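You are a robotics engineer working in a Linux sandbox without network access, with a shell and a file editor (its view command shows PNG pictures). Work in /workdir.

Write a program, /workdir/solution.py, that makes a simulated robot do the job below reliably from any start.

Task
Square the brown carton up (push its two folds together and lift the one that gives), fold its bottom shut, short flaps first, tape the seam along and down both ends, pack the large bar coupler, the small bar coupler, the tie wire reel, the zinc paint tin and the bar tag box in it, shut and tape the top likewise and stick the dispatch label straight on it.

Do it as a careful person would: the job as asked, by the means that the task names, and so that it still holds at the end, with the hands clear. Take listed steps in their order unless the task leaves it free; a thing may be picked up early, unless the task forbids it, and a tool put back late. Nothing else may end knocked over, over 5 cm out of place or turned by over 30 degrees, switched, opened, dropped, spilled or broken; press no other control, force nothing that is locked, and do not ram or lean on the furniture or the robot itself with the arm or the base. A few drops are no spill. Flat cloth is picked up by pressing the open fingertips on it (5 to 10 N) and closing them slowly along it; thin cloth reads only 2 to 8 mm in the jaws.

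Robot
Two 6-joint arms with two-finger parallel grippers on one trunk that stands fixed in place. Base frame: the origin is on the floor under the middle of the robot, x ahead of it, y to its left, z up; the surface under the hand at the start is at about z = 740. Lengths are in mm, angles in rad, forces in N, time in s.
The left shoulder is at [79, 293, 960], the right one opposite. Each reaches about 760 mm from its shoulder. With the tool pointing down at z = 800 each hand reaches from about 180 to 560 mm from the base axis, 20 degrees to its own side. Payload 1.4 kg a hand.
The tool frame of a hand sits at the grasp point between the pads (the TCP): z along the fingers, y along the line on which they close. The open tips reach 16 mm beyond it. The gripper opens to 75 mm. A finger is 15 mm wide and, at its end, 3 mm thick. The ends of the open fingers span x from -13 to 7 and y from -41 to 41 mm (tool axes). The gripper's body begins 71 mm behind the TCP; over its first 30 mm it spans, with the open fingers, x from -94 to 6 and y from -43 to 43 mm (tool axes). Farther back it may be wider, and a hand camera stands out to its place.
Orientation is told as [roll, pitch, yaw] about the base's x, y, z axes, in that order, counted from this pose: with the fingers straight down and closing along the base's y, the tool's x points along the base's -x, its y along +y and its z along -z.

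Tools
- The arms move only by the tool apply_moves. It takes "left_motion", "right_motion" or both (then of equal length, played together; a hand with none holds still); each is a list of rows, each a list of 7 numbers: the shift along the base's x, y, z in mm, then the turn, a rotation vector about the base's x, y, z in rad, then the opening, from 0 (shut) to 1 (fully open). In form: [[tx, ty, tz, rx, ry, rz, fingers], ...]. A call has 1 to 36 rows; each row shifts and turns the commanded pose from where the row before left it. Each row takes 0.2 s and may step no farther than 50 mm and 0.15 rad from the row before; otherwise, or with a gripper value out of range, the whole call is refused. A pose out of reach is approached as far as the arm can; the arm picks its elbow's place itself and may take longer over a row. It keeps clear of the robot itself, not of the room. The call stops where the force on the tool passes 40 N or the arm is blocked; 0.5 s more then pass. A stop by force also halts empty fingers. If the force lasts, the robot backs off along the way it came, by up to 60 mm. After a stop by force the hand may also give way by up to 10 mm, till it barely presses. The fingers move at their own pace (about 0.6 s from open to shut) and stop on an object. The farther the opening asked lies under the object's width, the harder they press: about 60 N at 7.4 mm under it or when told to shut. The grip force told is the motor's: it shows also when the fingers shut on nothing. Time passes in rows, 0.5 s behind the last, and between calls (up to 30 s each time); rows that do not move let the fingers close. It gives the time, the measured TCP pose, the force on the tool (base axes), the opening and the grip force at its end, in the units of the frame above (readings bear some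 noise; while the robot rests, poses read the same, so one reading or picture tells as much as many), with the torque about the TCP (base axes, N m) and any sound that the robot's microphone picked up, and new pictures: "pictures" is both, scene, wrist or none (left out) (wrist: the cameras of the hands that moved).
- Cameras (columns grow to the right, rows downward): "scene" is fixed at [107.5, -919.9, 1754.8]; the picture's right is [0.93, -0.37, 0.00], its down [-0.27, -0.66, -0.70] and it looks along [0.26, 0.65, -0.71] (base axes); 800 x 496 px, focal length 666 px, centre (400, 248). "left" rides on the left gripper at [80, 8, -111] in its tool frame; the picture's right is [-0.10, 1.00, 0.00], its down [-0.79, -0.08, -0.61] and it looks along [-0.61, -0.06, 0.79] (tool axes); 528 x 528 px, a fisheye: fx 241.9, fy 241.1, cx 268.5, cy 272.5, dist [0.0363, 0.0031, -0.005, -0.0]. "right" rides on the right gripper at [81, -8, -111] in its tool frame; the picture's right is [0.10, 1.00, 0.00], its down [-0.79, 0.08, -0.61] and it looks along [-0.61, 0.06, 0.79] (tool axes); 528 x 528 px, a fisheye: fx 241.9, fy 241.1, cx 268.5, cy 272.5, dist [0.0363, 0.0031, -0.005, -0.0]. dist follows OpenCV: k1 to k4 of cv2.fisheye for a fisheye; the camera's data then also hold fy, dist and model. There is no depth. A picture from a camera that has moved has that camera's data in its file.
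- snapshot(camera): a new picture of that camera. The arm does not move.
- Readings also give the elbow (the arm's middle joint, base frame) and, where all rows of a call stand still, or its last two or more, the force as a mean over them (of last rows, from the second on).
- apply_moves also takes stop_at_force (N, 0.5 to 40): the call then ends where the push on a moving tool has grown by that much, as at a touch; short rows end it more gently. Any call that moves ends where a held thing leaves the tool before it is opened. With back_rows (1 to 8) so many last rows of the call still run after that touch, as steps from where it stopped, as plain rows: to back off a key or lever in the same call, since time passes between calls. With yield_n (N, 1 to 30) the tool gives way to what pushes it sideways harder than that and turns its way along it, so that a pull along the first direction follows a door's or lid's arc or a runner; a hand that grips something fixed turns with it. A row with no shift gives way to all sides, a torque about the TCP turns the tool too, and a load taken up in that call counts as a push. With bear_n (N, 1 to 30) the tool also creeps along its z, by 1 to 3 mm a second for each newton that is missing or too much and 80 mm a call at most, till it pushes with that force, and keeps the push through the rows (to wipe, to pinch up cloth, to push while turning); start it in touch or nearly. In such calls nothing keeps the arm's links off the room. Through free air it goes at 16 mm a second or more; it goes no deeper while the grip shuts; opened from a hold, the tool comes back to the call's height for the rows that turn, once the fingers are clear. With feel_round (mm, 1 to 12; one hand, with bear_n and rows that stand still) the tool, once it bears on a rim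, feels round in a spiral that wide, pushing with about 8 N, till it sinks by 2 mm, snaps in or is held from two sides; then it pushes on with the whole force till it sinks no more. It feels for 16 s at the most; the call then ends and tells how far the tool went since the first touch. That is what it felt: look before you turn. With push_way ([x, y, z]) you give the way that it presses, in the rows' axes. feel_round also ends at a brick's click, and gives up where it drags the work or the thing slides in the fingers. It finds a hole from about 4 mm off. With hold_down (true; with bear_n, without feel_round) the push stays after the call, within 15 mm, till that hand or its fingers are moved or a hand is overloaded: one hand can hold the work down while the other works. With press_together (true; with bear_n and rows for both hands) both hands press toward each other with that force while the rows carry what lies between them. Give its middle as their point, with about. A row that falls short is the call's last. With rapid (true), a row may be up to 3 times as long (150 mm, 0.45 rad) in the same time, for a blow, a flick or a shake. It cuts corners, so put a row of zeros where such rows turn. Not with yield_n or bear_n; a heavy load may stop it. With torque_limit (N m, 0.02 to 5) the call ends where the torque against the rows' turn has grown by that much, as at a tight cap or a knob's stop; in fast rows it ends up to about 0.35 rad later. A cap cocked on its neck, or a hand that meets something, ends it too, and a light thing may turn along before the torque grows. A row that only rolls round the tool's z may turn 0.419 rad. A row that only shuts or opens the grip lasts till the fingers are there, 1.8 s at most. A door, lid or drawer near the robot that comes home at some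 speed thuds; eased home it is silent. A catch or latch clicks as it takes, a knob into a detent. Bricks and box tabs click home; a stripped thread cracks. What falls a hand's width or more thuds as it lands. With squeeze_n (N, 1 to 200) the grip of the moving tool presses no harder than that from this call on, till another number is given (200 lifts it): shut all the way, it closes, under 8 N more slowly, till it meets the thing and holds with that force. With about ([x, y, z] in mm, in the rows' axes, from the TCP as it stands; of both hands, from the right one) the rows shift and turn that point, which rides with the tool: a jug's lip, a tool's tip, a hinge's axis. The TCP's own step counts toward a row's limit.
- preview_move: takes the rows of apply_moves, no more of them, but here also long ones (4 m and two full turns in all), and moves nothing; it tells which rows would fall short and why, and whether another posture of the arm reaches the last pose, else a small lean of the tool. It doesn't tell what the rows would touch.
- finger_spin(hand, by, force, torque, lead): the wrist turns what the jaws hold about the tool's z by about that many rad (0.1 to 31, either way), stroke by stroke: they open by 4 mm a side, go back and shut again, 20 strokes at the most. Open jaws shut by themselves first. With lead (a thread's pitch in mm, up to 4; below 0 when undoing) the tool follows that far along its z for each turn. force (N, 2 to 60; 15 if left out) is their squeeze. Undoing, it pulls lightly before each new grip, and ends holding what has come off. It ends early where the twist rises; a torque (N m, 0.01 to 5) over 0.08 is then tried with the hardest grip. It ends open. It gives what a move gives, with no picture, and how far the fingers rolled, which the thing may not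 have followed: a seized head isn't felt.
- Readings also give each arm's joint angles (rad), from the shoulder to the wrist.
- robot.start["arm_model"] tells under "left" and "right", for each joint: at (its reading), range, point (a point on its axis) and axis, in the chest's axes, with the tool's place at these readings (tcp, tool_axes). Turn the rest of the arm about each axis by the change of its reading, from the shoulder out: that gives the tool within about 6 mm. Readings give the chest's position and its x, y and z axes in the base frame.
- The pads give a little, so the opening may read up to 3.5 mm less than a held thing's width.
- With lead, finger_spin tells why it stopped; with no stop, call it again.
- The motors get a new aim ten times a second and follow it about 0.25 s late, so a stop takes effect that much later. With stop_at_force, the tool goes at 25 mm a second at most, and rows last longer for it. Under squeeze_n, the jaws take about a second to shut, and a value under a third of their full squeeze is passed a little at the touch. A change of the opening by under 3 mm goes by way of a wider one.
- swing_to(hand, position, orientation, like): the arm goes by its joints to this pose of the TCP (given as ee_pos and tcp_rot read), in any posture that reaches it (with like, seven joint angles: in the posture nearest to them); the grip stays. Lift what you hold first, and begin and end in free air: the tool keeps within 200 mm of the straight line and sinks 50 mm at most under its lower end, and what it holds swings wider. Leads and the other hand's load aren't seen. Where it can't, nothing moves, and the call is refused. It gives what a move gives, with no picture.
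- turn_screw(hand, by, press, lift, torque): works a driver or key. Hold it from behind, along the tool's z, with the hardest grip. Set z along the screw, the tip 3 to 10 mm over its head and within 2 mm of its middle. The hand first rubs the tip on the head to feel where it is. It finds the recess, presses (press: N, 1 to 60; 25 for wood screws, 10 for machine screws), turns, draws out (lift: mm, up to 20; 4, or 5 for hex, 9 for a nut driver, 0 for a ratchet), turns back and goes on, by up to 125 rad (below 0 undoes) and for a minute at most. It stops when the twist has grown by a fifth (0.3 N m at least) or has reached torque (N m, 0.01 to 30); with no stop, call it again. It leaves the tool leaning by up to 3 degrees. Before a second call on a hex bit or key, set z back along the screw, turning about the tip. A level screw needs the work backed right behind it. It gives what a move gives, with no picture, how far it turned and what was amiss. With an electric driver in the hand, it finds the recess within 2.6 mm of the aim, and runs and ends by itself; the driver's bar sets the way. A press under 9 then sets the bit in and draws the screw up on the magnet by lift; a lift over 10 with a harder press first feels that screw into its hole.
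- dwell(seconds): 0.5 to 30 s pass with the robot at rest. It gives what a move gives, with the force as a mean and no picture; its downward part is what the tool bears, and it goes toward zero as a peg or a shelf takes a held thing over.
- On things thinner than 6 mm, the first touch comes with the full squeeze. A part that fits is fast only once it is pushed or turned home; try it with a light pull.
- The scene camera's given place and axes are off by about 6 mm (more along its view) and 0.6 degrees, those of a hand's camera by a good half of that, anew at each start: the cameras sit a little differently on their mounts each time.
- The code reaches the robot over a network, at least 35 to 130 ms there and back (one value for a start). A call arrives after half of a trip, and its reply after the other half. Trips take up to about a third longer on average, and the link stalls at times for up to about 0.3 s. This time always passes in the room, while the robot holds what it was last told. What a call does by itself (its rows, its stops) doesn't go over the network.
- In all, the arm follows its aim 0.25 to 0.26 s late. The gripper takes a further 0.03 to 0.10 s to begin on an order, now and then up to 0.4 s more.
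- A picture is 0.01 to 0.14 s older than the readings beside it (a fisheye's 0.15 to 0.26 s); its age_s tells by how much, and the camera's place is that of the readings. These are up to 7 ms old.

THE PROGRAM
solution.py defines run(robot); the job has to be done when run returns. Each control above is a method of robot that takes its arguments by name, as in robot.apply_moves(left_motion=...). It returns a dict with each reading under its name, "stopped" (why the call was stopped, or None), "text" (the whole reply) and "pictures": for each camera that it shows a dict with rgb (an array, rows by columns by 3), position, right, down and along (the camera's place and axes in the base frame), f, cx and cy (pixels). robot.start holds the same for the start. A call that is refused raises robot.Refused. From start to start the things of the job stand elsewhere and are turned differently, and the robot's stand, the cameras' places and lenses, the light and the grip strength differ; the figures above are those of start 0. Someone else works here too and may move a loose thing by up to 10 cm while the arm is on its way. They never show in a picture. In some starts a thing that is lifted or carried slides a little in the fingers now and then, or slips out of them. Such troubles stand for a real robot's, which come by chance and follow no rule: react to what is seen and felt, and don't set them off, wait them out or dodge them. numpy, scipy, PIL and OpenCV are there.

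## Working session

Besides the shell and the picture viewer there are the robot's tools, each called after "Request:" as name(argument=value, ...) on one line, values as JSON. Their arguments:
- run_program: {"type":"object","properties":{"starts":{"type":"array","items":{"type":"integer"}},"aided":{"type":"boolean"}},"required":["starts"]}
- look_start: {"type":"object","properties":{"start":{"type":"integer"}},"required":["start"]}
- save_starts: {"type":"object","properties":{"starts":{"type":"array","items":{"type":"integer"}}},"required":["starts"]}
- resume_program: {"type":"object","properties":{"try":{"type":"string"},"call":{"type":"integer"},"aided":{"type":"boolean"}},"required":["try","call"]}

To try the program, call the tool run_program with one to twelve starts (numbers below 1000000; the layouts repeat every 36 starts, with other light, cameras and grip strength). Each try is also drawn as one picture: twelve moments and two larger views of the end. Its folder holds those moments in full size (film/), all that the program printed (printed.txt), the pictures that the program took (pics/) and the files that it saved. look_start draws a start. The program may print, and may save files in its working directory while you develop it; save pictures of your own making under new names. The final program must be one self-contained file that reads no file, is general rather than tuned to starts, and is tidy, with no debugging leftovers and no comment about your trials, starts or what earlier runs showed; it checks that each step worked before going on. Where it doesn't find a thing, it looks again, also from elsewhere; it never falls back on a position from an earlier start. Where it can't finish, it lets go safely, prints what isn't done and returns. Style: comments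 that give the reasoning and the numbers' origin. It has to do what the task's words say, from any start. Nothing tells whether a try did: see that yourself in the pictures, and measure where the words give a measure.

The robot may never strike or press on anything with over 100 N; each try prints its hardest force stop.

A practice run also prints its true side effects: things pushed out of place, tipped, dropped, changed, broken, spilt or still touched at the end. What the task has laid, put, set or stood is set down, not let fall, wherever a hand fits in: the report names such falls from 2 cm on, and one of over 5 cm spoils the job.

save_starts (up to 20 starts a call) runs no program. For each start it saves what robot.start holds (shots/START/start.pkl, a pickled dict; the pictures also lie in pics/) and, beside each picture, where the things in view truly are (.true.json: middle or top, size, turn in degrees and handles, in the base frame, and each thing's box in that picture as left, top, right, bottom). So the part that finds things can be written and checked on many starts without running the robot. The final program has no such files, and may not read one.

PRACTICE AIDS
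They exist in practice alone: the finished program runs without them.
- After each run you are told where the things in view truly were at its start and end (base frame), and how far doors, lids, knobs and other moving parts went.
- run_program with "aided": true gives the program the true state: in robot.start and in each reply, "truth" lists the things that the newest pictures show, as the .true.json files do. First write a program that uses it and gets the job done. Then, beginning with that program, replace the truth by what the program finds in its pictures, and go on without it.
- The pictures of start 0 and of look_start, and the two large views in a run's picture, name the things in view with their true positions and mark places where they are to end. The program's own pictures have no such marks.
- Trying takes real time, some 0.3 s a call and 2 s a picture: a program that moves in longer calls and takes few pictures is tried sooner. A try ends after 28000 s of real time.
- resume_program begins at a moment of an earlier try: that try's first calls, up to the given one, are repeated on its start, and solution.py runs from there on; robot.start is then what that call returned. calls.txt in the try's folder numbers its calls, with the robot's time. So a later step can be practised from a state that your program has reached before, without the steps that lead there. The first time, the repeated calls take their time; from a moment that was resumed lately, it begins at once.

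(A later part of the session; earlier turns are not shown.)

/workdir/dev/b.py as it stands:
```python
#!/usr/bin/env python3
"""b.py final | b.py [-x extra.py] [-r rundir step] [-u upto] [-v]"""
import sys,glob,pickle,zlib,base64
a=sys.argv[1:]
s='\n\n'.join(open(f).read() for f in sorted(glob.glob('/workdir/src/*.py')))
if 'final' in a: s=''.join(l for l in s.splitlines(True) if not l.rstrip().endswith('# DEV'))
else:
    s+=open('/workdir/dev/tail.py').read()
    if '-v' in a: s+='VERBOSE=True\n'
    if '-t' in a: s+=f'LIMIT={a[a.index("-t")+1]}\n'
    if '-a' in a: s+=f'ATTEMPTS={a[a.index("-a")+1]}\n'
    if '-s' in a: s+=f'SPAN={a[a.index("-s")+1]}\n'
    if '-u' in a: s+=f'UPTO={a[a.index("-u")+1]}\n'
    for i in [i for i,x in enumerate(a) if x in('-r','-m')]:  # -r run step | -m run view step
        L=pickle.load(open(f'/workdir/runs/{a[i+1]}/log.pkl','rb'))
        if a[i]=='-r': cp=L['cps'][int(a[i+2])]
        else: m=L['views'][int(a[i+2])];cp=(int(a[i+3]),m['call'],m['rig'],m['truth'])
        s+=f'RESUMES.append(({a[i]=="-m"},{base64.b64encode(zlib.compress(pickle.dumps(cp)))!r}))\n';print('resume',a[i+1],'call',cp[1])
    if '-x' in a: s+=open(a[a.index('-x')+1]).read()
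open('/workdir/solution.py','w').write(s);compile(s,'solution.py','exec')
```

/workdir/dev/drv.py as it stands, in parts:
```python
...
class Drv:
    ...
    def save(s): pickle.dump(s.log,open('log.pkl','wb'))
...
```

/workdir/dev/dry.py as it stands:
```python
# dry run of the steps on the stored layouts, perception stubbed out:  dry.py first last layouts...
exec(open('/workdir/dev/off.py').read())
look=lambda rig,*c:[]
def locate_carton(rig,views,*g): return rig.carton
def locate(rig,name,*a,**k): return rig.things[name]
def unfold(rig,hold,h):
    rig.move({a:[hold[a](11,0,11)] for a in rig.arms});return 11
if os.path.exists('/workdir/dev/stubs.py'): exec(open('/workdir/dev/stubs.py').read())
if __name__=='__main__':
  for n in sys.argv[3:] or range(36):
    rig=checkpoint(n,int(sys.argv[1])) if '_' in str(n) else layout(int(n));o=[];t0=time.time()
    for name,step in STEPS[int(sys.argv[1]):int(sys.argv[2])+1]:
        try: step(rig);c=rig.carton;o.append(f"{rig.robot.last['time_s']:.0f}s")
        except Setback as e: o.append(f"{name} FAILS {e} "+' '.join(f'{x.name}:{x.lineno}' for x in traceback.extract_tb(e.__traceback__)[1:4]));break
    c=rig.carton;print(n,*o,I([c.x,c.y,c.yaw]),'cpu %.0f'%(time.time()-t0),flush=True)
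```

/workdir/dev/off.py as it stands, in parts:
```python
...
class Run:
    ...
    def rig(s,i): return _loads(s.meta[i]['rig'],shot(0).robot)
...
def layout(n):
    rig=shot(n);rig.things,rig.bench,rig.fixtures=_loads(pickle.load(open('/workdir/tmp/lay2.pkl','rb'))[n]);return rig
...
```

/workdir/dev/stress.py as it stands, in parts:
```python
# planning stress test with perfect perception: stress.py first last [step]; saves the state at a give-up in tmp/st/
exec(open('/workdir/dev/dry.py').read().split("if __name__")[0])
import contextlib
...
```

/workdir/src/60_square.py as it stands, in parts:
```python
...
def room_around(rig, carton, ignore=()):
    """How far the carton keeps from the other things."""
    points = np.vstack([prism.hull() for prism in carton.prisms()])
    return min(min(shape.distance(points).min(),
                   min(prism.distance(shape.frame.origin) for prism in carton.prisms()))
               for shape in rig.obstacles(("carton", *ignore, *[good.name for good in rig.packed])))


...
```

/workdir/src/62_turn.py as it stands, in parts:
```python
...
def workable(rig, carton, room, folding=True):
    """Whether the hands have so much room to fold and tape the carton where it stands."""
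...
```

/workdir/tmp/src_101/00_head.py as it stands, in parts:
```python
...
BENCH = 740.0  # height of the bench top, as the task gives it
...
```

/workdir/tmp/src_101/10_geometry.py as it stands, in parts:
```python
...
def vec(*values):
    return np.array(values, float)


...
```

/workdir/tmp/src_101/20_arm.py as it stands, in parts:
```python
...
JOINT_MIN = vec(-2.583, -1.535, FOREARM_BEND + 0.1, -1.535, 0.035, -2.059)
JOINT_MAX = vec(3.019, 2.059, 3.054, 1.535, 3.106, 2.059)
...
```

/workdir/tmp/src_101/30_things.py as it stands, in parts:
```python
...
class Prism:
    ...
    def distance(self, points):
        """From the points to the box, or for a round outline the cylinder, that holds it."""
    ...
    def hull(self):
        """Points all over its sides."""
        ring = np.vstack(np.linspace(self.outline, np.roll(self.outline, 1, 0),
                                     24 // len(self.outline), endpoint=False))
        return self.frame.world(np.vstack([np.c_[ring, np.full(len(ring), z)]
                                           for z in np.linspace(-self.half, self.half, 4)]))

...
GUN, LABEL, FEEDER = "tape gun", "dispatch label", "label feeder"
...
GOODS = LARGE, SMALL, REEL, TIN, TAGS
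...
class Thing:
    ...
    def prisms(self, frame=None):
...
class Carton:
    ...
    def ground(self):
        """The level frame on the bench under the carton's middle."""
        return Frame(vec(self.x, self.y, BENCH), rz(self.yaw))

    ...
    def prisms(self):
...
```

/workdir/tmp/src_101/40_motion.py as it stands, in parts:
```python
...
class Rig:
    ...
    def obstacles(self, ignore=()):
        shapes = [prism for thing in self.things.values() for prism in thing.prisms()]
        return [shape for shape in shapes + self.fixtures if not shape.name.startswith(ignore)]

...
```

```bash
cd /workdir; cat > tmp/t1.py <<'E'
__name__='x'
exec(open('/workdir/dev/dry.py').read())
n=int(sys.argv[1]);rig=layout(n)
print(n,JOINT_MIN,JOINT_MAX)
im=np.full((700,600,3),255,np.uint8)
def px(p): return (int(300-(p[1]+200)*.4),int(500-p[0]*.4))
for x in range(-400,1000,10):
    for y in range(-900,500,10):
        if rig.bench.distance(vec(x,y,BENCH))<0: cv2.circle(im,px((x,y)),1,(200,200,200),-1)
for s in rig.obstacles():
    h=cv2.convexHull(np.array([px(p) for p in s.hull()]));cv2.polylines(im,[h],True,(0,0,0))
for p in ((0,0),(79,293),(79,-293)): cv2.circle(im,px(p),6,(0,0,255),-1)
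flat=rig.carton
up=replace(flat,lying=False,corner=90)
for x in range(340,520,20):
  for y in range(-220,0,20):
    for yaw in (-20,-10,-2,6,14):
        c=replace(up,x=x,y=y,yaw=yaw)
        r=room_around(rig,c,GOODS)
        if r>-45 and rig.bench.distance(c.ground.origin)<-85:
            f=rig.things.pop(FEEDER); w=workable(rig,c,2); rig.things[FEEDER]=f
            if w: print('work',x,y,yaw,I([r,rig.bench.distance(c.ground.origin)]),flush=True)
c=replace(up,x=440,y=-137,yaw=6)
for s in c.prisms():
    h=cv2.convexHull(np.array([px(p) for p in s.hull()]));cv2.polylines(im,[h],True,(255,0,0))
Image.fromarray(im).save(f'tmp/l{n}.png')
E
(timeout 170 python3 tmp/t1.py 8 > tmp/o1 &  timeout 170 python3 tmp/t1.py 18 > tmp/o2; wait); cat tmp/o1 | head -30; cat tmp/o2 | head -50;  python3 -c "
from PIL import Image;import numpy as np
Image.fromarray(np.hstack([np.array(Image.open(f'tmp/l{n}.png')) for n in (8,18)])).save('tmp/a.png')"; tail -5 runs/091_start54/printed.txt | cut -c1-200; grep -n "^def " src/66_tape.py
```

```text
8 [-2.6 -1.5  0.3 -1.5  0.  -2.1] [3.  2.1 3.1 1.5 3.1 2.1]
work 340 -200 -10 -29,-218
work 340 -180 -10 -29,-204
work 340 -160 -10 -29,-189
work 360 -220 -10 -29,-246
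work 360 -200 -10 -29,-232
work 360 -200 -2 -29,-232
work 360 -180 -10 -29,-217
work 360 -180 -2 -29,-217
work 360 -160 -10 -29,-203
work 360 -160 -2 -29,-203
work 360 -140 -2 -31,-189
work 360 -120 -2 -32,-174
work 380 -200 -10 -29,-246
work 380 -200 -2 -27,-246
work 380 -180 -10 -29,-231
work 380 -180 -2 -29,-231
work 380 -160 -10 -29,-217
work 380 -160 -2 -28,-217
work 380 -140 -2 -29,-203
work 380 -120 -2 -32,-188
work 400 -200 -2 -12,-260
work 400 -180 -10 -23,-245
work 400 -180 -2 -26,-245
work 400 -180 6 -14,-245
work 400 -160 -2 -14,-231
work 400 -160 6 -20,-231
work 400 -140 -2 -26,-216
work 400 -140 6 -32,-216
work 400 -120 6 -32,-202
18 [-2.6 -1.5  0.3 -1.5  0.  -2.1] [3.  2.1 3.1 1.5 3.1 2.1]
work 340 -200 -10 28,-146
work 340 -180 -10 37,-131
work 340 -160 -10 35,-117
work 360 -220 -10 17,-174
work 360 -200 -10 13,-160
work 360 -200 -2 8,-160
work 360 -180 -10 21,-146
work 360 -180 -2 8,-146
work 360 -160 -10 17,-131
work 360 -160 -2 10,-131
work 360 -140 -2 11,-117
work 360 -120 -2 16,-103
work 380 -200 -10 -4,-174
work 380 -200 -2 -6,-174
work 380 -180 -10 9,-160
work 380 -180 -2 -6,-160
work 380 -160 -10 1,-146
work 380 -160 -2 -4,-146
work 380 -140 -2 10,-131
work 380 -120 -2 11,-117
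work 400 -200 -2 -20,-188
work 400 -180 -10 -5,-174
work 400 -180 -2 -20,-174
work 400 -180 6 -32,-174
work 400 -160 -2 -18,-160
work 400 -160 6 -21,-160
work 400 -140 -2 -4,-146
work 400 -140 6 -7,-146
work 400 -120 6 7,-131
work 400 -100 6 11,-117
work 420 -180 -2 -29,-188
work 420 -180 6 -32,-188
work 420 -160 -2 -32,-174
work 420 -160 6 -32,-174
work 420 -140 -2 -18,-160
work 420 -140 6 -21,-160
work 420 -120 6 -7,-146
work 420 -100 6 7,-131
work 440 -160 -2 -32,-188
work 440 -160 6 -32,-188
work 440 -140 6 -32,-174
work 440 -120 6 -18,-160
work 440 -100 6 -4,-146
work 460 -140 6 -32,-188
work 460 -140 14 -22,-188
work 460 -120 6 -18,-174
work 460 -120 14 -8,-174
work 460 -100 14 6,-160
work 460 -80 14 17,-146
15:def on_seam(carton, held, way, slope, push=0.0, off=0.0):
26:def taping_way(carton, held):
52:def on_both_flaps(carton, along, dip, angle, above=0.0):
60:def shutting_way(carton, along, dip):
68:def steadying_way(carton, across, along, heading, dip, roll):
74:def plan_steadying(rig, beside):
92:def resisting(hold, roller):
97:def swung(gun, angle):
104:def gun_grip(gun):
109:def at_gun(gun, held, gap=48.0):
113:def gun_way(gun, skew):
125:def locate_gun(rig, views):
132:def at_home(rig, gun):
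138:def handy(rig, gun):
143:def handy_places(rig, gun):
158:def slanted(gun, spin, pitch):
166:def move_gun(rig, places):
202:def leaning_way(gun, spin, pitch, lean):
214:def lean_gun(rig):
244:def topple_gun(rig):
256:def fetch_gun(rig):
278:def turn_gun_over(rig):
303:def hand_on(rig, giver, gun, held):
312:def check_gun(rig):
328:def lay_gun(rig, place):
340:def return_gun(rig):
355:def roll(rig, aims):
366:def check_tape(rig):
384:def run_gun(rig):
418:def carry_back(rig):
431:def tape(rig):
```

View /workdir/tmp/a.png

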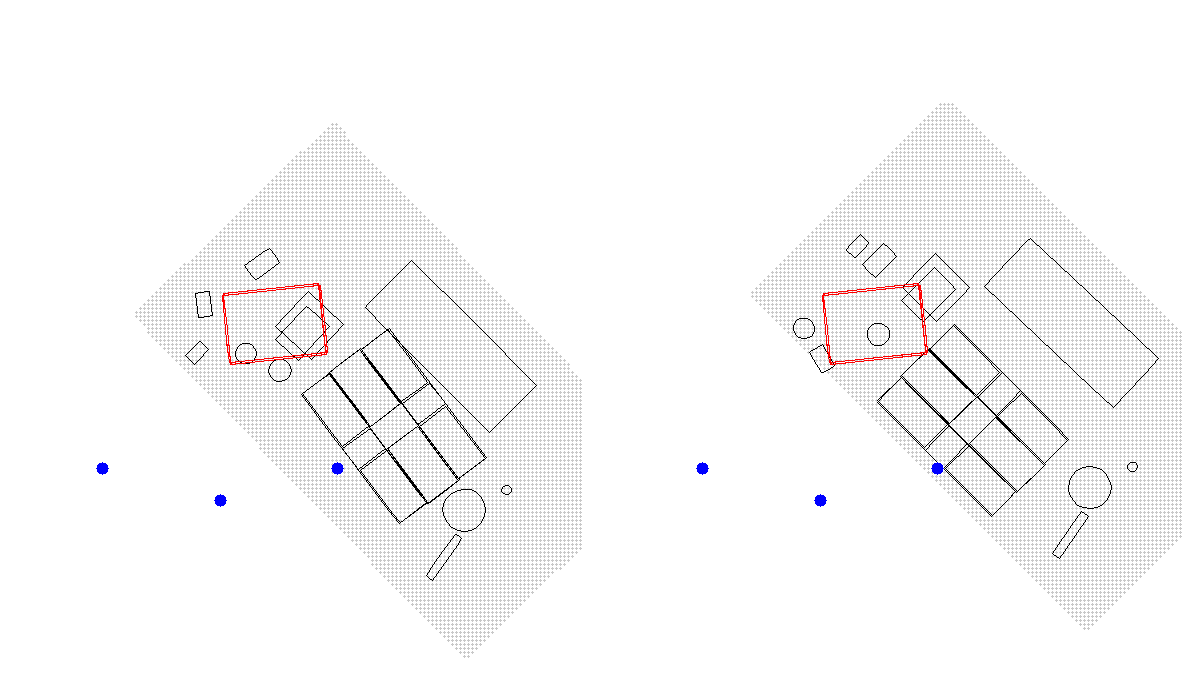

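```bash
cd /workdir; python3 dev/dry.py 1 14 32 | tail -1 & python3 dev/dry.py 1 14 6 | tail -1; wait; python3 dev/b.py final; python3 dev/unused.py; diff solution.py tmp/final_101.py; awk 'length>108' solution.py; cp solution.py tmp/final_102.py; cp -r src tmp/src_102
```

```text
32 35s 50s 87s 203s 234s 284s 329s 374s 422s 470s 505s 622s 662s 717s 460,-137,6 cpu 77
6 36s 51s 89s 233s 266s 316s 362s 410s 456s 503s 540s 684s 721s 776s 460,-137,6 cpu 78
def run 3396
local play row
local play row
undefined set()
1925,1926c1925
<     to the nearest place where they can. It is also turned back if it lies far askew to the left,
<     for once it is open its leaning ends give the tips little hold. It returns whether it slid."""
---
>     to the nearest place where they can. It returns whether that was needed."""
1933,1934c1932
<     reached = in_reach(rig.carton, 8)
<     if reached and rig.carton.yaw < 15:
---
>     if in_reach(rig.carton, 8):
1937,1938c1935
<                      key=lambda change: norm(change * vec(1, 1, 2))
<                      + 12 * max(rig.carton.yaw + change[2] - 11, 0))
---
>                      key=lambda change: norm(change * vec(1, 1, 2)))
1945,1946d1941
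<     if reached and not (change and change[2]):
<         return False
2212c2207
<     if rig.carton.lying and rig.carton.corner < 68 - 2 * rig.attempt:
---
>     if rig.carton.lying and rig.carton.corner < 60:
```

Request:
run_program(starts=[115,117,118,119,120,121,122,123,124,125,136,140])

```text
start 115: the program ran to its end; ended at 870 s after 409 calls; force stops 0; side effects: none; picture: runs/102_start115/film.png
truly, at the start (base frame, mm): brown carton middle [415.0, -193.0, 742.0], turned -98.0 degrees; large bar coupler middle [336.0, 155.0, 756.0], turned 26.0 degrees; brown carton inside top [371.0, -187.0, 828.0], turned -98.0 degrees; small bar coupler middle [408.0, 38.0, 753.0], turned -73.0 degrees; tie wire reel middle [490.0, 29.0, 755.0], turned -84.0 degrees; zinc paint tin middle [476.0, 197.0, 760.0], turned 100.0 degrees; bar tag box middle [585.0, 210.0, 755.0], turned -50.0 degrees; dispatch label middle [617.0, 62.0, 815.0], turned -92.0 degrees; brown carton left bottom flap middle [331.0, -146.0, 749.0], turned to 0.0 degrees (shut 90.0, open 0.0); brown carton front bottom flap middle [322.0, -180.0, 742.0], turned to 0.0 degrees (shut 90.0, open 0.0); brown carton left wall middle [420.0, -158.0, 749.0], turned to 2.0 degrees (shut 90.0, open 0.0); brown carton left top flap middle [509.0, -171.0, 749.0], turned to 0.0 degrees (shut 90.0, open 0.0); brown carton back bottom flap middle [298.0, -348.0, 752.0], turned to 0.0 degrees (shut 90.0, open 0.0); brown carton front top flap middle [508.0, -206.0, 742.0], turned to 0.0 degrees (shut 90.0, open 0.0); brown carton back wall middle [391.0, -361.0, 752.0], turned to 178.0 degrees (shut 90.0, open 0.0); brown carton back top flap middle [484.0, -374.0, 752.0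], turned to 0.0 degrees (shut 90.0, open 0.0)
truly, at the end (base frame, mm): brown carton middle [539.0, -147.0, 792.0], turned -84.0 degrees; dispatch label middle [410.0, -163.0, 845.0], turned -173.0 degrees; brown carton right top flap middle [461.0, -235.0, 839.0], turned to 89.9 degrees (shut 90.0, open 0.0); brown carton back top flap middle [410.0, -162.0, 843.0], turned to 90.1 degrees (shut 90.0, open 0.0); brown carton front top flap middle [496.0, -151.0, 843.0], turned to 90.1 degrees (shut 90.0, open 0.0)
truly, parts that move: brown carton left bottom flap turns from 90 (shut) to 0 (open) degrees: 0 at the start, 0 to 164.5 on the way, 89.7 at the end; brown carton front bottom flap turns from 90 (shut) to 0 (open) degrees: 0 at the start, -1.3 to 90.3 on the way, 90 at the end; brown carton left wall turns from 90 (shut) to 0 (open) degrees: 2 at the start, 2 to 133.6 on the way, 89.4 at the end; brown carton left top flap turns from 90 (shut) to 0 (open) degrees: 0 at the start, 0 to 163.4 on the way, 89.9 at the end; brown carton back bottom flap turns from 90 (shut) to 0 (open) degrees: 0 at the start, 0 to 90.3 on the way, 90 at the end; brown carton front top flap turns from 90 (shut) to 0 (open) degrees: 0 at the start, -0.1 to 90.3 on the way, 90.1 at the end; brown carton back wall turns from 90 (shut) to 0 (open) degrees: 178 at the start, 46.4 to 178 on the way, 90.6 at the end; brown carton back top flap turns from 90 (shut) to 0 (open) degrees: 0 at the start, -0.1 to 90.3 on the way, 90.1 at the end
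All done.

start 117: the program ran to its end; ended at 1069 s after 490 calls; force stops 0; side effects: none; picture: runs/102_start117/film.png
truly, at the start (base frame, mm): brown carton middle [434.0, -170.0, 742.0], turned -71.0 degrees; large bar coupler middle [399.0, 248.0, 756.0], turned 84.0 degrees; brown carton inside top [392.0, -185.0, 828.0], turned -71.0 degrees; small bar coupler middle [370.0, 178.0, 753.0], turned 69.0 degrees; tie wire reel middle [531.0, 45.0, 755.0], turned 92.0 degrees; zinc paint tin middle [559.0, 254.0, 760.0], turned 179.0 degrees; bar tag box middle [496.0, 137.0, 755.0], turned 43.0 degrees; dispatch label middle [628.0, 122.0, 815.0], turned -78.0 degrees; brown carton left bottom flap middle [338.0, -167.0, 749.0], turned to 0.0 degrees (shut 90.0, open 0.0); brown carton front bottom flap middle [346.0, -201.0, 742.0], turned to 0.0 degrees (shut 90.0, open 0.0); brown carton left wall middle [423.0, -137.0, 749.0], turned to 2.0 degrees (shut 90.0, open 0.0); brown carton left top flap middle [508.0, -108.0, 749.0], turned to 0.0 degrees (shut 90.0, open 0.0); brown carton front top flap middle [523.0, -139.0, 742.0], turned to 0.0 degrees (shut 90.0, open 0.0); brown carton back bottom flap middle [402.0, -362.0, 752.0], turned to 0.0 degrees (shut 90.0, open 0.0); brown carton back wall middle [490.0, -331.0, 752.0], turned to 178.0 degrees (shut 90.0, open 0.0); brown carton right bottom flap middle [417.0, -394.0, 745.0], turned to -0.0 degrees (shut 90.0, open 0.0)
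truly, at the end (base frame, mm): brown carton middle [550.0, -134.0, 792.0], turned -85.0 degrees; dispatch label middle [421.0, -142.0, 845.0], turned -176.0 degrees; brown carton right top flap middle [470.0, -220.0, 839.0], turned to 89.9 degrees (shut 90.0, open 0.0); brown carton back top flap middle [420.0, -145.0, 843.0], turned to 90.1 degrees (shut 90.0, open 0.0)
truly, parts that move: brown carton left bottom flap turns from 90 (shut) to 0 (open) degrees: 0 at the start, 0 to 164.1 on the way, 89.7 at the end; brown carton front bottom flap turns from 90 (shut) to 0 (open) degrees: 0 at the start, 0 to 90.3 on the way, 90 at the end; brown carton left wall turns from 90 (shut) to 0 (open) degrees: 2 at the start, 2 to 135 on the way, 89.8 at the end; brown carton left top flap turns from 90 (shut) to 0 (open) degrees: 0 at the start, 0 to 164.1 on the way, 89.9 at the end; brown carton front top flap turns from 90 (shut) to 0 (open) degrees: 0 at the start, 0 to 90.3 on the way, 90 at the end; brown carton back bottom flap turns from 90 (shut) to 0 (open) degrees: 0 at the start, 0 to 90.3 on the way, 90 at the end; brown carton back wall turns from 90 (shut) to 0 (open) degrees: 178 at the start, 45 to 178 on the way, 90.2 at the end; brown carton right bottom flap turns from 90 (shut) to 0 (open) degrees: -0 at the start, -0 to 163.5 on the way, 89.7 at the end
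All done.

start 118: the program ran to its end; ended at 970 s after 450 calls; force stops 0; side effects: none; picture: runs/102_start118/film.png
truly, at the start (base frame, mm): brown carton middle [410.0, -95.0, 742.0], turned -90.0 degrees; large bar coupler middle [442.0, 321.0, 756.0], turned 174.0 degrees; brown carton inside top [365.0, -95.0, 828.0], turned -90.0 degrees; small bar coupler middle [438.0, 67.0, 753.0], turned 75.0 degrees; tie wire reel middle [411.0, 173.0, 755.0], turned -69.0 degrees; zinc paint tin middle [296.0, 297.0, 760.0], turned 149.0 degrees; bar tag box middle [525.0, 269.0, 755.0], turned 132.0 degrees; dispatch label middle [555.0, 120.0, 815.0], turned -90.0 degrees; brown carton left bottom flap middle [320.0, -60.0, 749.0], turned to 0.0 degrees (shut 90.0, open 0.0); brown carton front bottom flap middle [316.0, -95.0, 742.0], turned to 0.0 degrees (shut 90.0, open 0.0); brown carton left wall middle [410.0, -60.0, 749.0], turned to 2.0 degrees (shut 90.0, open 0.0); brown carton back bottom flap middle [316.0, -265.0, 752.0], turned to 0.0 degrees (shut 90.0, open 0.0); brown carton left top flap middle [500.0, -60.0, 749.0], turned to 0.0 degrees (shut 90.0, open 0.0); brown carton front top flap middle [504.0, -95.0, 742.0], turned to 0.0 degrees (shut 90.0, open 0.0); brown carton back wall middle [410.0, -265.0, 752.0], turned to 178.0 degrees (shut 90.0, open 0.0); brown carton back top flap middle [504.0, -265.0, 752.0], turned to 0.0 degrees (shut 90.0, open 0.0)
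truly, at the end (base frame, mm): brown carton middle [544.0, -124.0, 792.0], turned -82.0 degrees; dispatch label middle [415.0, -142.0, 845.0], turned -172.0 degrees; brown carton right top flap middle [468.0, -215.0, 839.0], turned to 89.9 degrees (shut 90.0, open 0.0); brown carton back top flap middle [415.0, -143.0, 843.0], turned to 90.1 degrees (shut 90.0, open 0.0)
truly, parts that move: brown carton left bottom flap turns from 90 (shut) to 0 (open) degrees: 0 at the start, 0 to 162.2 on the way, 89.7 at the end; brown carton front bottom flap turns from 90 (shut) to 0 (open) degrees: 0 at the start, -2.6 to 90.3 on the way, 90 at the end; brown carton left wall turns from 90 (shut) to 0 (open) degrees: 2 at the start, 2 to 133.3 on the way, 89.4 at the end; brown carton back bottom flap turns from 90 (shut) to 0 (open) degrees: 0 at the start, -2.4 to 90.3 on the way, 90 at the end; brown carton left top flap turns from 90 (shut) to 0 (open) degrees: 0 at the start, -6.6 to 162.3 on the way, 89.9 at the end; brown carton front top flap turns from 90 (shut) to 0 (open) degrees: 0 at the start, 0 to 90.2 on the way, 90 at the end; brown carton back wall turns from 90 (shut) to 0 (open) degrees: 178 at the start, 46.7 to 178 on the way, 90.6 at the end; brown carton back top flap turns from 90 (shut) to 0 (open) degrees: 0 at the start, -0.2 to 90.3 on the way, 90.1 at the end
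All done.

start 119: the program ran to its end; ended at 995 s after 465 calls; force stops 0; side effects: none; picture: runs/102_start119/film.png
truly, at the start (base frame, mm): brown carton middle [360.0, -34.0, 742.0], turned -89.0 degrees; large bar coupler middle [326.0, 168.0, 756.0], turned -52.0 degrees; brown carton inside top [316.0, -35.0, 828.0], turned -89.0 degrees; small bar coupler middle [289.0, 383.0, 753.0], turned 65.0 degrees; tie wire reel middle [422.0, 185.0, 755.0], turned 158.0 degrees; zinc paint tin middle [367.0, 331.0, 760.0], turned -161.0 degrees; bar tag box middle [528.0, 410.0, 755.0], turned 45.0 degrees; dispatch label middle [555.0, 220.0, 815.0], turned -90.0 degrees; brown carton left bottom flap middle [270.0, -1.0, 749.0], turned to 0.0 degrees (shut 90.0, open 0.0); brown carton front bottom flap middle [266.0, -36.0, 742.0], turned to 0.0 degrees (shut 90.0, open 0.0); brown carton left wall middle [360.0, 1.0, 749.0], turned to 2.0 degrees (shut 90.0, open 0.0); brown carton left top flap middle [450.0, 3.0, 749.0], turned to 0.0 degrees (shut 90.0, open 0.0); brown carton back bottom flap middle [270.0, -206.0, 752.0], turned to 0.0 degrees (shut 90.0, open 0.0); brown carton front top flap middle [454.0, -32.0, 742.0], turned to 0.0 degrees (shut 90.0, open 0.0); brown carton back wall middle [364.0, -204.0, 752.0], turned to 178.0 degrees (shut 90.0, open 0.0); brown carton back top flap middle [457.0, -202.0, 752.0], turned to 0.0 degrees (shut 90.0, open 0.0)
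truly, at the end (base frame, mm): brown carton middle [531.0, -125.0, 792.0], turned -82.0 degrees; dispatch label middle [403.0, -147.0, 845.0], turned -171.0 degrees; brown carton right top flap middle [457.0, -216.0, 839.0], turned to 89.9 degrees (shut 90.0, open 0.0); brown carton back top flap middle [403.0, -145.0, 843.0], turned to 90.2 degrees (shut 90.0, open 0.0); brown carton front top flap middle [489.0, -131.0, 843.0], turned to 90.1 degrees (shut 90.0, open 0.0)
truly, parts that move: brown carton left bottom flap turns from 90 (shut) to 0 (open) degrees: 0 at the start, 0 to 163.6 on the way, 89.7 at the end; brown carton front bottom flap turns from 90 (shut) to 0 (open) degrees: 0 at the start, -1.4 to 90.3 on the way, 90 at the end; brown carton left wall turns from 90 (shut) to 0 (open) degrees: 2 at the start, 2 to 131.2 on the way, 89.5 at the end; brown carton left top flap turns from 90 (shut) to 0 (open) degrees: 0 at the start, 0 to 162.6 on the way, 89.9 at the end; brown carton back bottom flap turns from 90 (shut) to 0 (open) degrees: 0 at the start, -2 to 90.3 on the way, 90 at the end; brown carton front top flap turns from 90 (shut) to 0 (open) degrees: 0 at the start, 0 to 90.3 on the way, 90.1 at the end; brown carton back wall turns from 90 (shut) to 0 (open) degrees: 178 at the start, 48.8 to 178 on the way, 90.5 at the end; brown carton back top flap turns from 90 (shut) to 0 (open) degrees: 0 at the start, 0 to 90.3 on the way, 90.2 at the end
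find the things: the views of the carton do not agree
All done.

start 120: the program ran to its end; ended at 196 s after 123 calls; force stops 0; side effects: none; picture: runs/102_start120/film.png
truly, at the start (base frame, mm): brown carton middle [417.0, -211.0, 742.0], turned -59.0 degrees; large bar coupler middle [507.0, 86.0, 756.0], turned 106.0 degrees; brown carton inside top [379.0, -234.0, 828.0], turned -59.0 degrees; small bar coupler middle [515.0, 177.0, 753.0], turned 24.0 degrees; tie wire reel middle [338.0, 209.0, 755.0], turned -10.0 degrees; zinc paint tin middle [373.0, 125.0, 760.0], turned -100.0 degrees; bar tag box middle [627.0, 271.0, 755.0], turned -57.0 degrees; dispatch label middle [615.0, 38.0, 815.0], turned -112.0 degrees; brown carton left bottom flap middle [322.0, -228.0, 749.0], turned to 0.0 degrees (shut 90.0, open 0.0); brown carton left wall middle [399.0, -181.0, 749.0], turned to 2.0 degrees (shut 90.0, open 0.0); brown carton front bottom flap middle [337.0, -260.0, 742.0], turned to 0.0 degrees (shut 90.0, open 0.0); brown carton left top flap middle [476.0, -135.0, 749.0], turned to 0.0 degrees (shut 90.0, open 0.0); brown carton front top flap middle [498.0, -163.0, 742.0], turned to 0.0 degrees (shut 90.0, open 0.0); brown carton back bottom flap middle [425.0, -405.0, 752.0], turned to 0.0 degrees (shut 90.0, open 0.0); brown carton back wall middle [505.0, -357.0, 752.0], turned to 178.0 degrees (shut 90.0, open 0.0); brown carton back top flap middle [585.0, -308.0, 752.0], turned to 0.0 degrees (shut 90.0, open 0.0)
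truly, at the end (base frame, mm): large bar coupler middle [507.0, 86.0, 756.0], turned 106.0 degrees; brown carton inside top [448.0, -152.0, 828.0], turned -42.0 degrees; small bar coupler middle [515.0, 177.0, 753.0], turned 24.0 degrees; tie wire reel middle [338.0, 209.0, 755.0], turned -10.0 degrees; zinc paint tin middle [373.0, 125.0, 760.0], turned -100.0 degrees; bar tag box middle [627.0, 271.0, 755.0], turned -57.0 degrees; dispatch label middle [615.0, 38.0, 815.0], turned -112.0 degrees; brown carton back bottom flap middle [450.0, -219.0, 910.0], turned to -0.9 degrees (shut 90.0, open 0.0); brown carton back wall middle [512.0, -149.0, 909.0], turned to 105.8 degrees (shut 90.0, open 0.0); brown carton back top flap middle [575.0, -80.0, 909.0], turned to 0.0 degrees (shut 90.0, open 0.0); brown carton right bottom flap middle [525.0, -282.0, 825.0], turned to 1.1 degrees (shut 90.0, open 0.0)
truly, parts that move: brown carton left bottom flap turns from 90 (shut) to 0 (open) degrees: 0 at the start, 0 to 3 on the way, 1.5 at the end; brown carton left wall turns from 90 (shut) to 0 (open) degrees: 2 at the start, 2 to 135 on the way, 74.2 at the end; brown carton front bottom flap turns from 90 (shut) to 0 (open) degrees: 0 at the start, 0 to 1 on the way, 1 at the end; brown carton left top flap turns from 90 (shut) to 0 (open) degrees: 0 at the start, 0 to 0 on the way, -0 at the end; brown carton front top flap turns from 90 (shut) to 0 (open) degrees: 0 at the start, 0 to 1.1 on the way, 1.1 at the end; brown carton back bottom flap turns from 90 (shut) to 0 (open) degrees: 0 at the start, -1.6 to 0 on the way, -0.9 at the end; brown carton back wall turns from 90 (shut) to 0 (open) degrees: 178 at the start, 45 to 178 on the way, 105.8 at the end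; brown carton back top flap turns from 90 (shut) to 0 (open) degrees: 0 at the start, 0 to 0 on the way, 0 at the end
stand it with its bottom up: the carton fell back
stand it with its bottom up: the right hand has no room (-920 mm at best)
stand it with its bottom up: the right hand has no room (-932 mm at best)
stand it with its bottom up: the right hand has no room (-929 mm at best)
stand it with its bottom up: the right hand has no room (-906 mm at best)
stand it with its bottom up: the right hand has no room (-944 mm at best)
stand it with its bottom up: the right hand has no room (-901 mm at best)
stand it with its bottom up: the right hand has no room (-918 mm at best)
Not done: stand it with its bottom up; fold the bottom in; tape the bottom; turn the carton over; pack the large bar coupler; pack the small bar coupler; pack the tie wire reel; pack the zinc paint tin; pack the bar tag box; fold the top in; tape the top; lay the label on; press the label down

start 121: the program ran to its end; ended at 1037 s after 516 calls; force stops 0; side effects: none; picture: runs/102_start121/film.png
truly, at the start (base frame, mm): brown carton middle [517.0, -23.0, 742.0], turned -101.0 degrees; large bar coupler middle [510.0, 200.0, 756.0], turned 27.0 degrees; brown carton inside top [474.0, -15.0, 828.0], turned -101.0 degrees; small bar coupler middle [362.0, 367.0, 753.0], turned 89.0 degrees; tie wire reel middle [454.0, 408.0, 755.0], turned 95.0 degrees; zinc paint tin middle [481.0, 311.0, 760.0], turned -80.0 degrees; bar tag box middle [691.0, 343.0, 755.0], turned -10.0 degrees; dispatch label middle [655.0, 220.0, 815.0], turned -90.0 degrees; brown carton front bottom flap middle [425.0, -6.0, 742.0], turned to 0.0 degrees (shut 90.0, open 0.0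); brown carton back bottom flap middle [394.0, -173.0, 752.0], turned to 0.0 degrees (shut 90.0, open 0.0); brown carton left bottom flap middle [435.0, 28.0, 749.0], turned to 0.0 degrees (shut 90.0, open 0.0); brown carton right bottom flap middle [392.0, -208.0, 745.0], turned to -0.0 degrees (shut 90.0, open 0.0); brown carton back wall middle [486.0, -190.0, 752.0], turned to 178.0 degrees (shut 90.0, open 0.0); brown carton left wall middle [524.0, 11.0, 749.0], turned to 2.0 degrees (shut 90.0, open 0.0); brown carton front top flap middle [610.0, -40.0, 742.0], turned to 0.0 degrees (shut 90.0, open 0.0); brown carton left top flap middle [612.0, -5.0, 749.0], turned to 0.0 degrees (shut 90.0, open 0.0)
truly, at the end (base frame, mm): brown carton middle [529.0, -131.0, 792.0], turned -84.0 degrees; dispatch label middle [400.0, -146.0, 845.0], turned -174.0 degrees; brown carton right top flap middle [451.0, -218.0, 839.0], turned to 89.9 degrees (shut 90.0, open 0.0); brown carton back top flap middle [400.0, -145.0, 843.0], turned to 90.2 degrees (shut 90.0, open 0.0)
truly, parts that move: brown carton front bottom flap turns from 90 (shut) to 0 (open) degrees: 0 at the start, -1.6 to 90.3 on the way, 90 at the end; brown carton back bottom flap turns from 90 (shut) to 0 (open) degrees: 0 at the start, -0.2 to 90.3 on the way, 90 at the end; brown carton left bottom flap turns from 90 (shut) to 0 (open) degrees: 0 at the start, 0 to 163.3 on the way, 89.7 at the end; brown carton right bottom flap turns from 90 (shut) to 0 (open) degrees: -0 at the start, -0 to 166.5 on the way, 89.7 at the end; brown carton back wall turns from 90 (shut) to 0 (open) degrees: 178 at the start, 47.9 to 178 on the way, 90.6 at the end; brown carton left wall turns from 90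 (shut) to 0 (open) degrees: 2 at the start, 2 to 132.1 on the way, 89.4 at the end; brown carton front top flap turns from 90 (shut) to 0 (open) degrees: 0 at the start, 0 to 90.3 on the way, 90 at the end; brown carton left top flap turns from 90 (shut) to 0 (open) degrees: 0 at the start, 0 to 164.8 on the way, 89.9 at the end
pack the large bar coupler: the large bar coupler has slipped out of the fingers
All done.

start 122: the program ran to its end; ended at 998 s after 473 calls; force stops 0; side effects: none; picture: runs/102_start122/film.png
truly, at the start (base frame, mm): brown carton middle [373.0, -39.0, 742.0], turned -92.0 degrees; large bar coupler middle [302.0, 194.0, 756.0], turned 178.0 degrees; brown carton inside top [329.0, -38.0, 828.0], turned -92.0 degrees; small bar coupler middle [373.0, 301.0, 753.0], turned -156.0 degrees; tie wire reel middle [429.0, 221.0, 755.0], turned 177.0 degrees; zinc paint tin middle [364.0, 414.0, 760.0], turned -152.0 degrees; bar tag box middle [488.0, 429.0, 755.0], turned -79.0 degrees; dispatch label middle [538.0, 213.0, 815.0], turned -126.0 degrees; brown carton left bottom flap middle [285.0, -2.0, 749.0], turned to 0.0 degrees (shut 90.0, open 0.0); brown carton front bottom flap middle [280.0, -37.0, 742.0], turned to 0.0 degrees (shut 90.0, open 0.0); brown carton left wall middle [375.0, -4.0, 749.0], turned to 2.0 degrees (shut 90.0, open 0.0); brown carton left top flap middle [464.0, -7.0, 749.0], turned to 0.0 degrees (shut 90.0, open 0.0); brown carton back bottom flap middle [274.0, -206.0, 752.0], turned to 0.0 degrees (shut 90.0, open 0.0); brown carton front top flap middle [467.0, -42.0, 742.0], turned to 0.0 degrees (shut 90.0, open 0.0); brown carton back wall middle [368.0, -209.0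, 752.0], turned to 178.0 degrees (shut 90.0, open 0.0); label feeder middle [560.0, 197.0, 777.0], turned -126.0 degrees
truly, at the end (base frame, mm): brown carton middle [560.0, -134.0, 792.0], turned -89.0 degrees; dispatch label middle [434.0, -135.0, 845.0], turned -178.0 degrees; brown carton right top flap middle [475.0, -215.0, 839.0], turned to 89.8 degrees (shut 90.0, open 0.0); brown carton back top flap middle [430.0, -139.0, 843.0], turned to 90.1 degrees (shut 90.0, open 0.0)
truly, parts that move: brown carton left bottom flap turns from 90 (shut) to 0 (open) degrees: 0 at the start, 0 to 163.2 on the way, 89.7 at the end; brown carton front bottom flap turns from 90 (shut) to 0 (open) degrees: 0 at the start, -3.5 to 90.3 on the way, 90 at the end; brown carton left wall turns from 90 (shut) to 0 (open) degrees: 2 at the start, 2 to 133 on the way, 89.4 at the end; brown carton left top flap turns from 90 (shut) to 0 (open) degrees: 0 at the start, 0 to 164.2 on the way, 89.9 at the end; brown carton back bottom flap turns from 90 (shut) to 0 (open) degrees: 0 at the start, -3.3 to 90.3 on the way, 90 at the end; brown carton front top flap turns from 90 (shut) to 0 (open) degrees: 0 at the start, -0.3 to 90.3 on the way, 90.1 at the end; brown carton back wall turns from 90 (shut) to 0 (open) degrees: 178 at the start, 47 to 178 on the way, 90.6 at the end; brown carton right bottom flap turns from 90 (shut) to 0 (open) degrees: -0 at the start, -0 to 163 on the way, 89.7 at the end
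tape the top: the thing does not stay in its place
All done.

start 123: the program ran to its end; ended at 1289 s after 617 calls; force stops 0; side effects: none; picture: runs/102_start123/film.png
truly, at the start (base frame, mm): brown carton middle [491.0, -132.0, 742.0], turned -95.0 degrees; large bar coupler middle [424.0, 140.0, 756.0], turned -32.0 degrees; brown carton inside top [447.0, -129.0, 828.0], turned -95.0 degrees; small bar coupler middle [558.0, 76.0, 753.0], turned 177.0 degrees; tie wire reel middle [505.0, 217.0, 755.0], turned -89.0 degrees; zinc paint tin middle [557.0, 306.0, 760.0], turned -29.0 degrees; bar tag box middle [555.0, 148.0, 755.0], turned 0.0 degrees; dispatch label middle [655.0, 120.0, 815.0], turned -90.0 degrees; brown carton left bottom flap middle [404.0, -90.0, 749.0], turned to 0.0 degrees (shut 90.0, open 0.0); brown carton front bottom flap middle [397.0, -125.0, 742.0], turned to 0.0 degrees (shut 90.0, open 0.0); brown carton left wall middle [494.0, -97.0, 749.0], turned to 2.0 degrees (shut 90.0, open 0.0); brown carton back bottom flap middle [384.0, -294.0, 752.0], turned to 0.0 degrees (shut 90.0, open 0.0); brown carton back wall middle [477.0, -302.0, 752.0], turned to 178.0 degrees (shut 90.0, open 0.0); brown carton left top flap middle [584.0, -105.0, 749.0], turned to 0.0 degrees (shut 90.0, open 0.0); brown carton front top flap middle [585.0, -140.0, 742.0], turned to 0.0 degrees (shut 90.0, open 0.0); brown carton back top flap middle [571.0, -309.0, 752.0], turned to 0.0 degrees (shut 90.0, open 0.0)
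truly, at the end (base frame, mm): brown carton middle [535.0, -131.0, 792.0], turned -84.0 degrees; dispatch label middle [409.0, -147.0, 845.0], turned -174.0 degrees; brown carton right top flap middle [457.0, -218.0, 839.0], turned to 89.9 degrees (shut 90.0, open 0.0); brown carton back top flap middle [405.0, -145.0, 843.0], turned to 90.2 degrees (shut 90.0, open 0.0)
truly, parts that move: brown carton left bottom flap turns from 90 (shut) to 0 (open) degrees: 0 at the start, 0 to 163.2 on the way, 89.7 at the end; brown carton front bottom flap turns from 90 (shut) to 0 (open) degrees: 0 at the start, -4.6 to 90.3 on the way, 90 at the end; brown carton left wall turns from 90 (shut) to 0 (open) degrees: 2 at the start, 2 to 133.8 on the way, 89.7 at the end; brown carton back bottom flap turns from 90 (shut) to 0 (open) degrees: 0 at the start, -4.7 to 90.3 on the way, 90 at the end; brown carton back wall turns from 90 (shut) to 0 (open) degrees: 178 at the start, 46.2 to 178 on the way, 90.3 at the end; brown carton left top flap turns from 90 (shut) to 0 (open) degrees: 0 at the start, 0 to 163.6 on the way, 89.9 at the end; brown carton front top flap turns from 90 (shut) to 0 (open) degrees: 0 at the start, -0.1 to 90.3 on the way, 90 at the end; brown carton back top flap turns from 90 (shut) to 0 (open) degrees: 0 at the start, -0.4 to 90.3 on the way, 90.2 at the end
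tape the bottom: the tape gun has slipped out of the fingers
tape the top: the tape gun has slipped out of the fingers
tape the top: the tape gun has slipped out of the fingers
All done.

start 124: the program ran to its end; ended at 1188 s after 570 calls; force stops 0; side effects: none; picture: runs/102_start124/film.png
truly, at the start (base frame, mm): brown carton middle [510.0, -145.0, 742.0], turned -90.0 degrees; large bar coupler middle [389.0, 222.0, 756.0], turned 117.0 degrees; brown carton inside top [465.0, -145.0, 828.0], turned -90.0 degrees; small bar coupler middle [512.0, 241.0, 753.0], turned 137.0 degrees; tie wire reel middle [694.0, -44.0, 755.0], turned -109.0 degrees; zinc paint tin middle [548.0, 68.0, 760.0], turned -15.0 degrees; bar tag box middle [632.0, 194.0, 755.0], turned 104.0 degrees; dispatch label middle [655.0, 70.0, 815.0], turned -90.0 degrees; brown carton left bottom flap middle [420.0, -110.0, 749.0], turned to 0.0 degrees (shut 90.0, open 0.0); brown carton front bottom flap middle [416.0, -145.0, 742.0], turned to 0.0 degrees (shut 90.0, open 0.0); brown carton left wall middle [510.0, -110.0, 749.0], turned to 2.0 degrees (shut 90.0, open 0.0); brown carton back bottom flap middle [416.0, -315.0, 752.0], turned to 0.0 degrees (shut 90.0, open 0.0); brown carton back wall middle [510.0, -315.0, 752.0], turned to 178.0 degrees (shut 90.0, open 0.0); brown carton left top flap middle [600.0, -110.0, 749.0], turned to 0.0 degrees (shut 90.0, open 0.0); brown carton front top flap middle [604.0, -145.0, 742.0], turned to 0.0 degrees (shut 90.0, open 0.0); brown carton back top flap middle [604.0, -315.0, 752.0], turned to 0.0 degrees (shut 90.0, open 0.0)
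truly, at the end (base frame, mm): brown carton middle [537.0, -121.0, 792.0], turned -82.0 degrees; dispatch label middle [412.0, -139.0, 845.0], turned -173.0 degrees; brown carton right top flap middle [461.0, -211.0, 839.0], turned to 89.9 degrees (shut 90.0, open 0.0); brown carton back top flap middle [408.0, -139.0, 843.0], turned to 90.1 degrees (shut 90.0, open 0.0)
truly, parts that move: brown carton left bottom flap turns from 90 (shut) to 0 (open) degrees: 0 at the start, 0 to 163.1 on the way, 89.7 at the end; brown carton front bottom flap turns from 90 (shut) to 0 (open) degrees: 0 at the start, -2.6 to 90.3 on the way, 90 at the end; brown carton left wall turns from 90 (shut) to 0 (open) degrees: 2 at the start, 2 to 134.1 on the way, 89.6 at the end; brown carton back bottom flap turns from 90 (shut) to 0 (open) degrees: 0 at the start, -2.6 to 90.3 on the way, 90 at the end; brown carton back wall turns from 90 (shut) to 0 (open) degrees: 178 at the start, 45.9 to 178 on the way, 90.4 at the end; brown carton left top flap turns from 90 (shut) to 0 (open) degrees: 0 at the start, 0 to 162.5 on the way, 89.9 at the end; brown carton front top flap turns from 90 (shut) to 0 (open) degrees: 0 at the start, 0 to 90.3 on the way, 90.1 at the end; brown carton back top flap turns from 90 (shut) to 0 (open) degrees: 0 at the start, -0.5 to 90.3 on the way, 90.1 at the end
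pack the tie wire reel: the fingers have missed the tie wire reel
All done.

start 125: the program ran to its end; ended at 1042 s after 477 calls; force stops 0; side effects: none; picture: runs/102_start125/film.png
truly, at the start (base frame, mm): brown carton middle [415.0, -38.0, 742.0], turned -90.0 degrees; large bar coupler middle [378.0, 158.0, 756.0], turned 44.0 degrees; brown carton inside top [370.0, -38.0, 828.0], turned -90.0 degrees; small bar coupler middle [351.0, 269.0, 753.0], turned -14.0 degrees; tie wire reel middle [483.0, 128.0, 755.0], turned -96.0 degrees; zinc paint tin middle [517.0, 214.0, 760.0], turned -91.0 degrees; bar tag box middle [624.0, 327.0, 755.0], turned -47.0 degrees; dispatch label middle [609.0, 170.0, 815.0], turned -86.0 degrees; brown carton front bottom flap middle [321.0, -38.0, 742.0], turned to 0.0 degrees (shut 90.0, open 0.0); brown carton left bottom flap middle [325.0, -3.0, 749.0], turned to 0.0 degrees (shut 90.0, open 0.0); brown carton back bottom flap middle [322.0, -208.0, 752.0], turned to 0.0 degrees (shut 90.0, open 0.0); brown carton left wall middle [414.0, -3.0, 749.0], turned to 2.0 degrees (shut 90.0, open 0.0); brown carton back wall middle [415.0, -208.0, 752.0], turned to 178.0 degrees (shut 90.0, open 0.0); brown carton front top flap middle [508.0, -38.0, 742.0], turned to 0.0 degrees (shut 90.0, open 0.0); brown carton left top flap middle [504.0, -2.0, 749.0], turned to 0.0 degrees (shut 90.0, open 0.0); brown carton back top flap middle [509.0, -207.0, 752.0], turned to 0.0 degrees (shut 90.0, open 0.0)
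truly, at the end (base frame, mm): brown carton middle [553.0, -127.0, 792.0], turned -84.0 degrees; dispatch label middle [425.0, -146.0, 845.0], turned -173.0 degrees; brown carton right top flap middle [475.0, -214.0, 839.0], turned to 89.8 degrees (shut 90.0, open 0.0); brown carton back top flap middle [424.0, -141.0, 843.0], turned to 90.1 degrees (shut 90.0, open 0.0)
truly, parts that move: brown carton front bottom flap turns from 90 (shut) to 0 (open) degrees: 0 at the start, 0 to 90.3 on the way, 90 at the end; brown carton left bottom flap turns from 90 (shut) to 0 (open) degrees: 0 at the start, 0 to 164.5 on the way, 89.7 at the end; brown carton back bottom flap turns from 90 (shut) to 0 (open) degrees: 0 at the start, -1.4 to 90.3 on the way, 90 at the end; brown carton left wall turns from 90 (shut) to 0 (open) degrees: 2 at the start, 2 to 134.1 on the way, 89.7 at the end; brown carton back wall turns from 90 (shut) to 0 (open) degrees: 178 at the start, 45.9 to 178 on the way, 90.3 at the end; brown carton front top flap turns from 90 (shut) to 0 (open) degrees: 0 at the start, 0 to 90.3 on the way, 90.1 at the end; brown carton left top flap turns from 90 (shut) to 0 (open) degrees: 0 at the start, 0 to 163.7 on the way, 89.8 at the end; brown carton back top flap turns from 90 (shut) to 0 (open) degrees: 0 at the start, 0 to 90.3 on the way, 90.1 at the end
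All done.

start 136: the program ran to its end; ended at 991 s after 455 calls; force stops 0; side effects: wk gun is still touched; picture: runs/102_start136/film.png
truly, at the start (base frame, mm): brown carton middle [510.0, -145.0, 742.0], turned -90.0 degrees; large bar coupler middle [549.0, 44.0, 756.0], turned 98.0 degrees; brown carton inside top [465.0, -145.0, 828.0], turned -90.0 degrees; small bar coupler middle [352.0, 221.0, 753.0], turned 33.0 degrees; tie wire reel middle [686.0, -37.0, 755.0], turned -177.0 degrees; zinc paint tin middle [645.0, 239.0, 760.0], turned -82.0 degrees; bar tag box middle [532.0, 242.0, 755.0], turned 145.0 degrees; dispatch label middle [655.0, 70.0, 815.0], turned -90.0 degrees; brown carton left bottom flap middle [420.0, -110.0, 749.0], turned to 0.0 degrees (shut 90.0, open 0.0); brown carton front bottom flap middle [416.0, -145.0, 742.0], turned to 0.0 degrees (shut 90.0, open 0.0); brown carton back bottom flap middle [416.0, -315.0, 752.0], turned to 0.0 degrees (shut 90.0, open 0.0); brown carton left wall middle [510.0, -110.0, 749.0], turned to 2.0 degrees (shut 90.0, open 0.0); brown carton back wall middle [510.0, -315.0, 752.0], turned to 178.0 degrees (shut 90.0, open 0.0); brown carton left top flap middle [600.0, -110.0, 749.0], turned to 0.0 degrees (shut 90.0, open 0.0); brown carton front top flap middle [604.0, -145.0, 742.0], turned to 0.0 degrees (shut 90.0, open 0.0); brown carton back top flap middle [604.0, -315.0, 752.0], turned to 0.0 degrees (shut 90.0, open 0.0)
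truly, at the end (base frame, mm): brown carton middle [349.0, -133.0, 876.0], turned -87.0 degrees; large bar coupler middle [549.0, 44.0, 756.0], turned 98.0 degrees; brown carton inside top [436.0, -129.0, 921.0], turned -87.0 degrees; small bar coupler middle [352.0, 221.0, 753.0], turned 33.0 degrees; tie wire reel middle [393.0, 307.0, 755.0], turned -145.0 degrees; zinc paint tin middle [645.0, 239.0, 760.0], turned -82.0 degrees; bar tag box middle [532.0, 242.0, 755.0], turned 145.0 degrees; dispatch label middle [655.0, 70.0, 815.0], turned -90.0 degrees; red tape gun middle [423.0, 109.0, 1171.0], turned -86.0 degrees; brown carton left bottom flap middle [431.0, -53.0, 923.0], turned to 90.0 degrees (shut 90.0, open 0.0); brown carton left wall middle [430.0, -10.0, 876.0], turned to 88.3 degrees (shut 90.0, open 0.0); brown carton front bottom flap middle [393.0, -131.0, 927.0], turned to 90.3 degrees (shut 90.0, open 0.0); brown carton back bottom flap middle [480.0, -131.0, 927.0], turned to 90.1 degrees (shut 90.0, open 0.0); brown carton left top flap middle [430.0, -10.0, 787.0], turned to 0.0 degrees (shut 90.0, open 0.0); brown carton back wall middle [523.0, -129.0, 876.0], turned to 91.7 degrees (shut 90.0, open 0.0); brown carton right bottom flap middle [441.0, -210.0, 923.0], turned to 90.0 degrees (shut 90.0, open 0.0)
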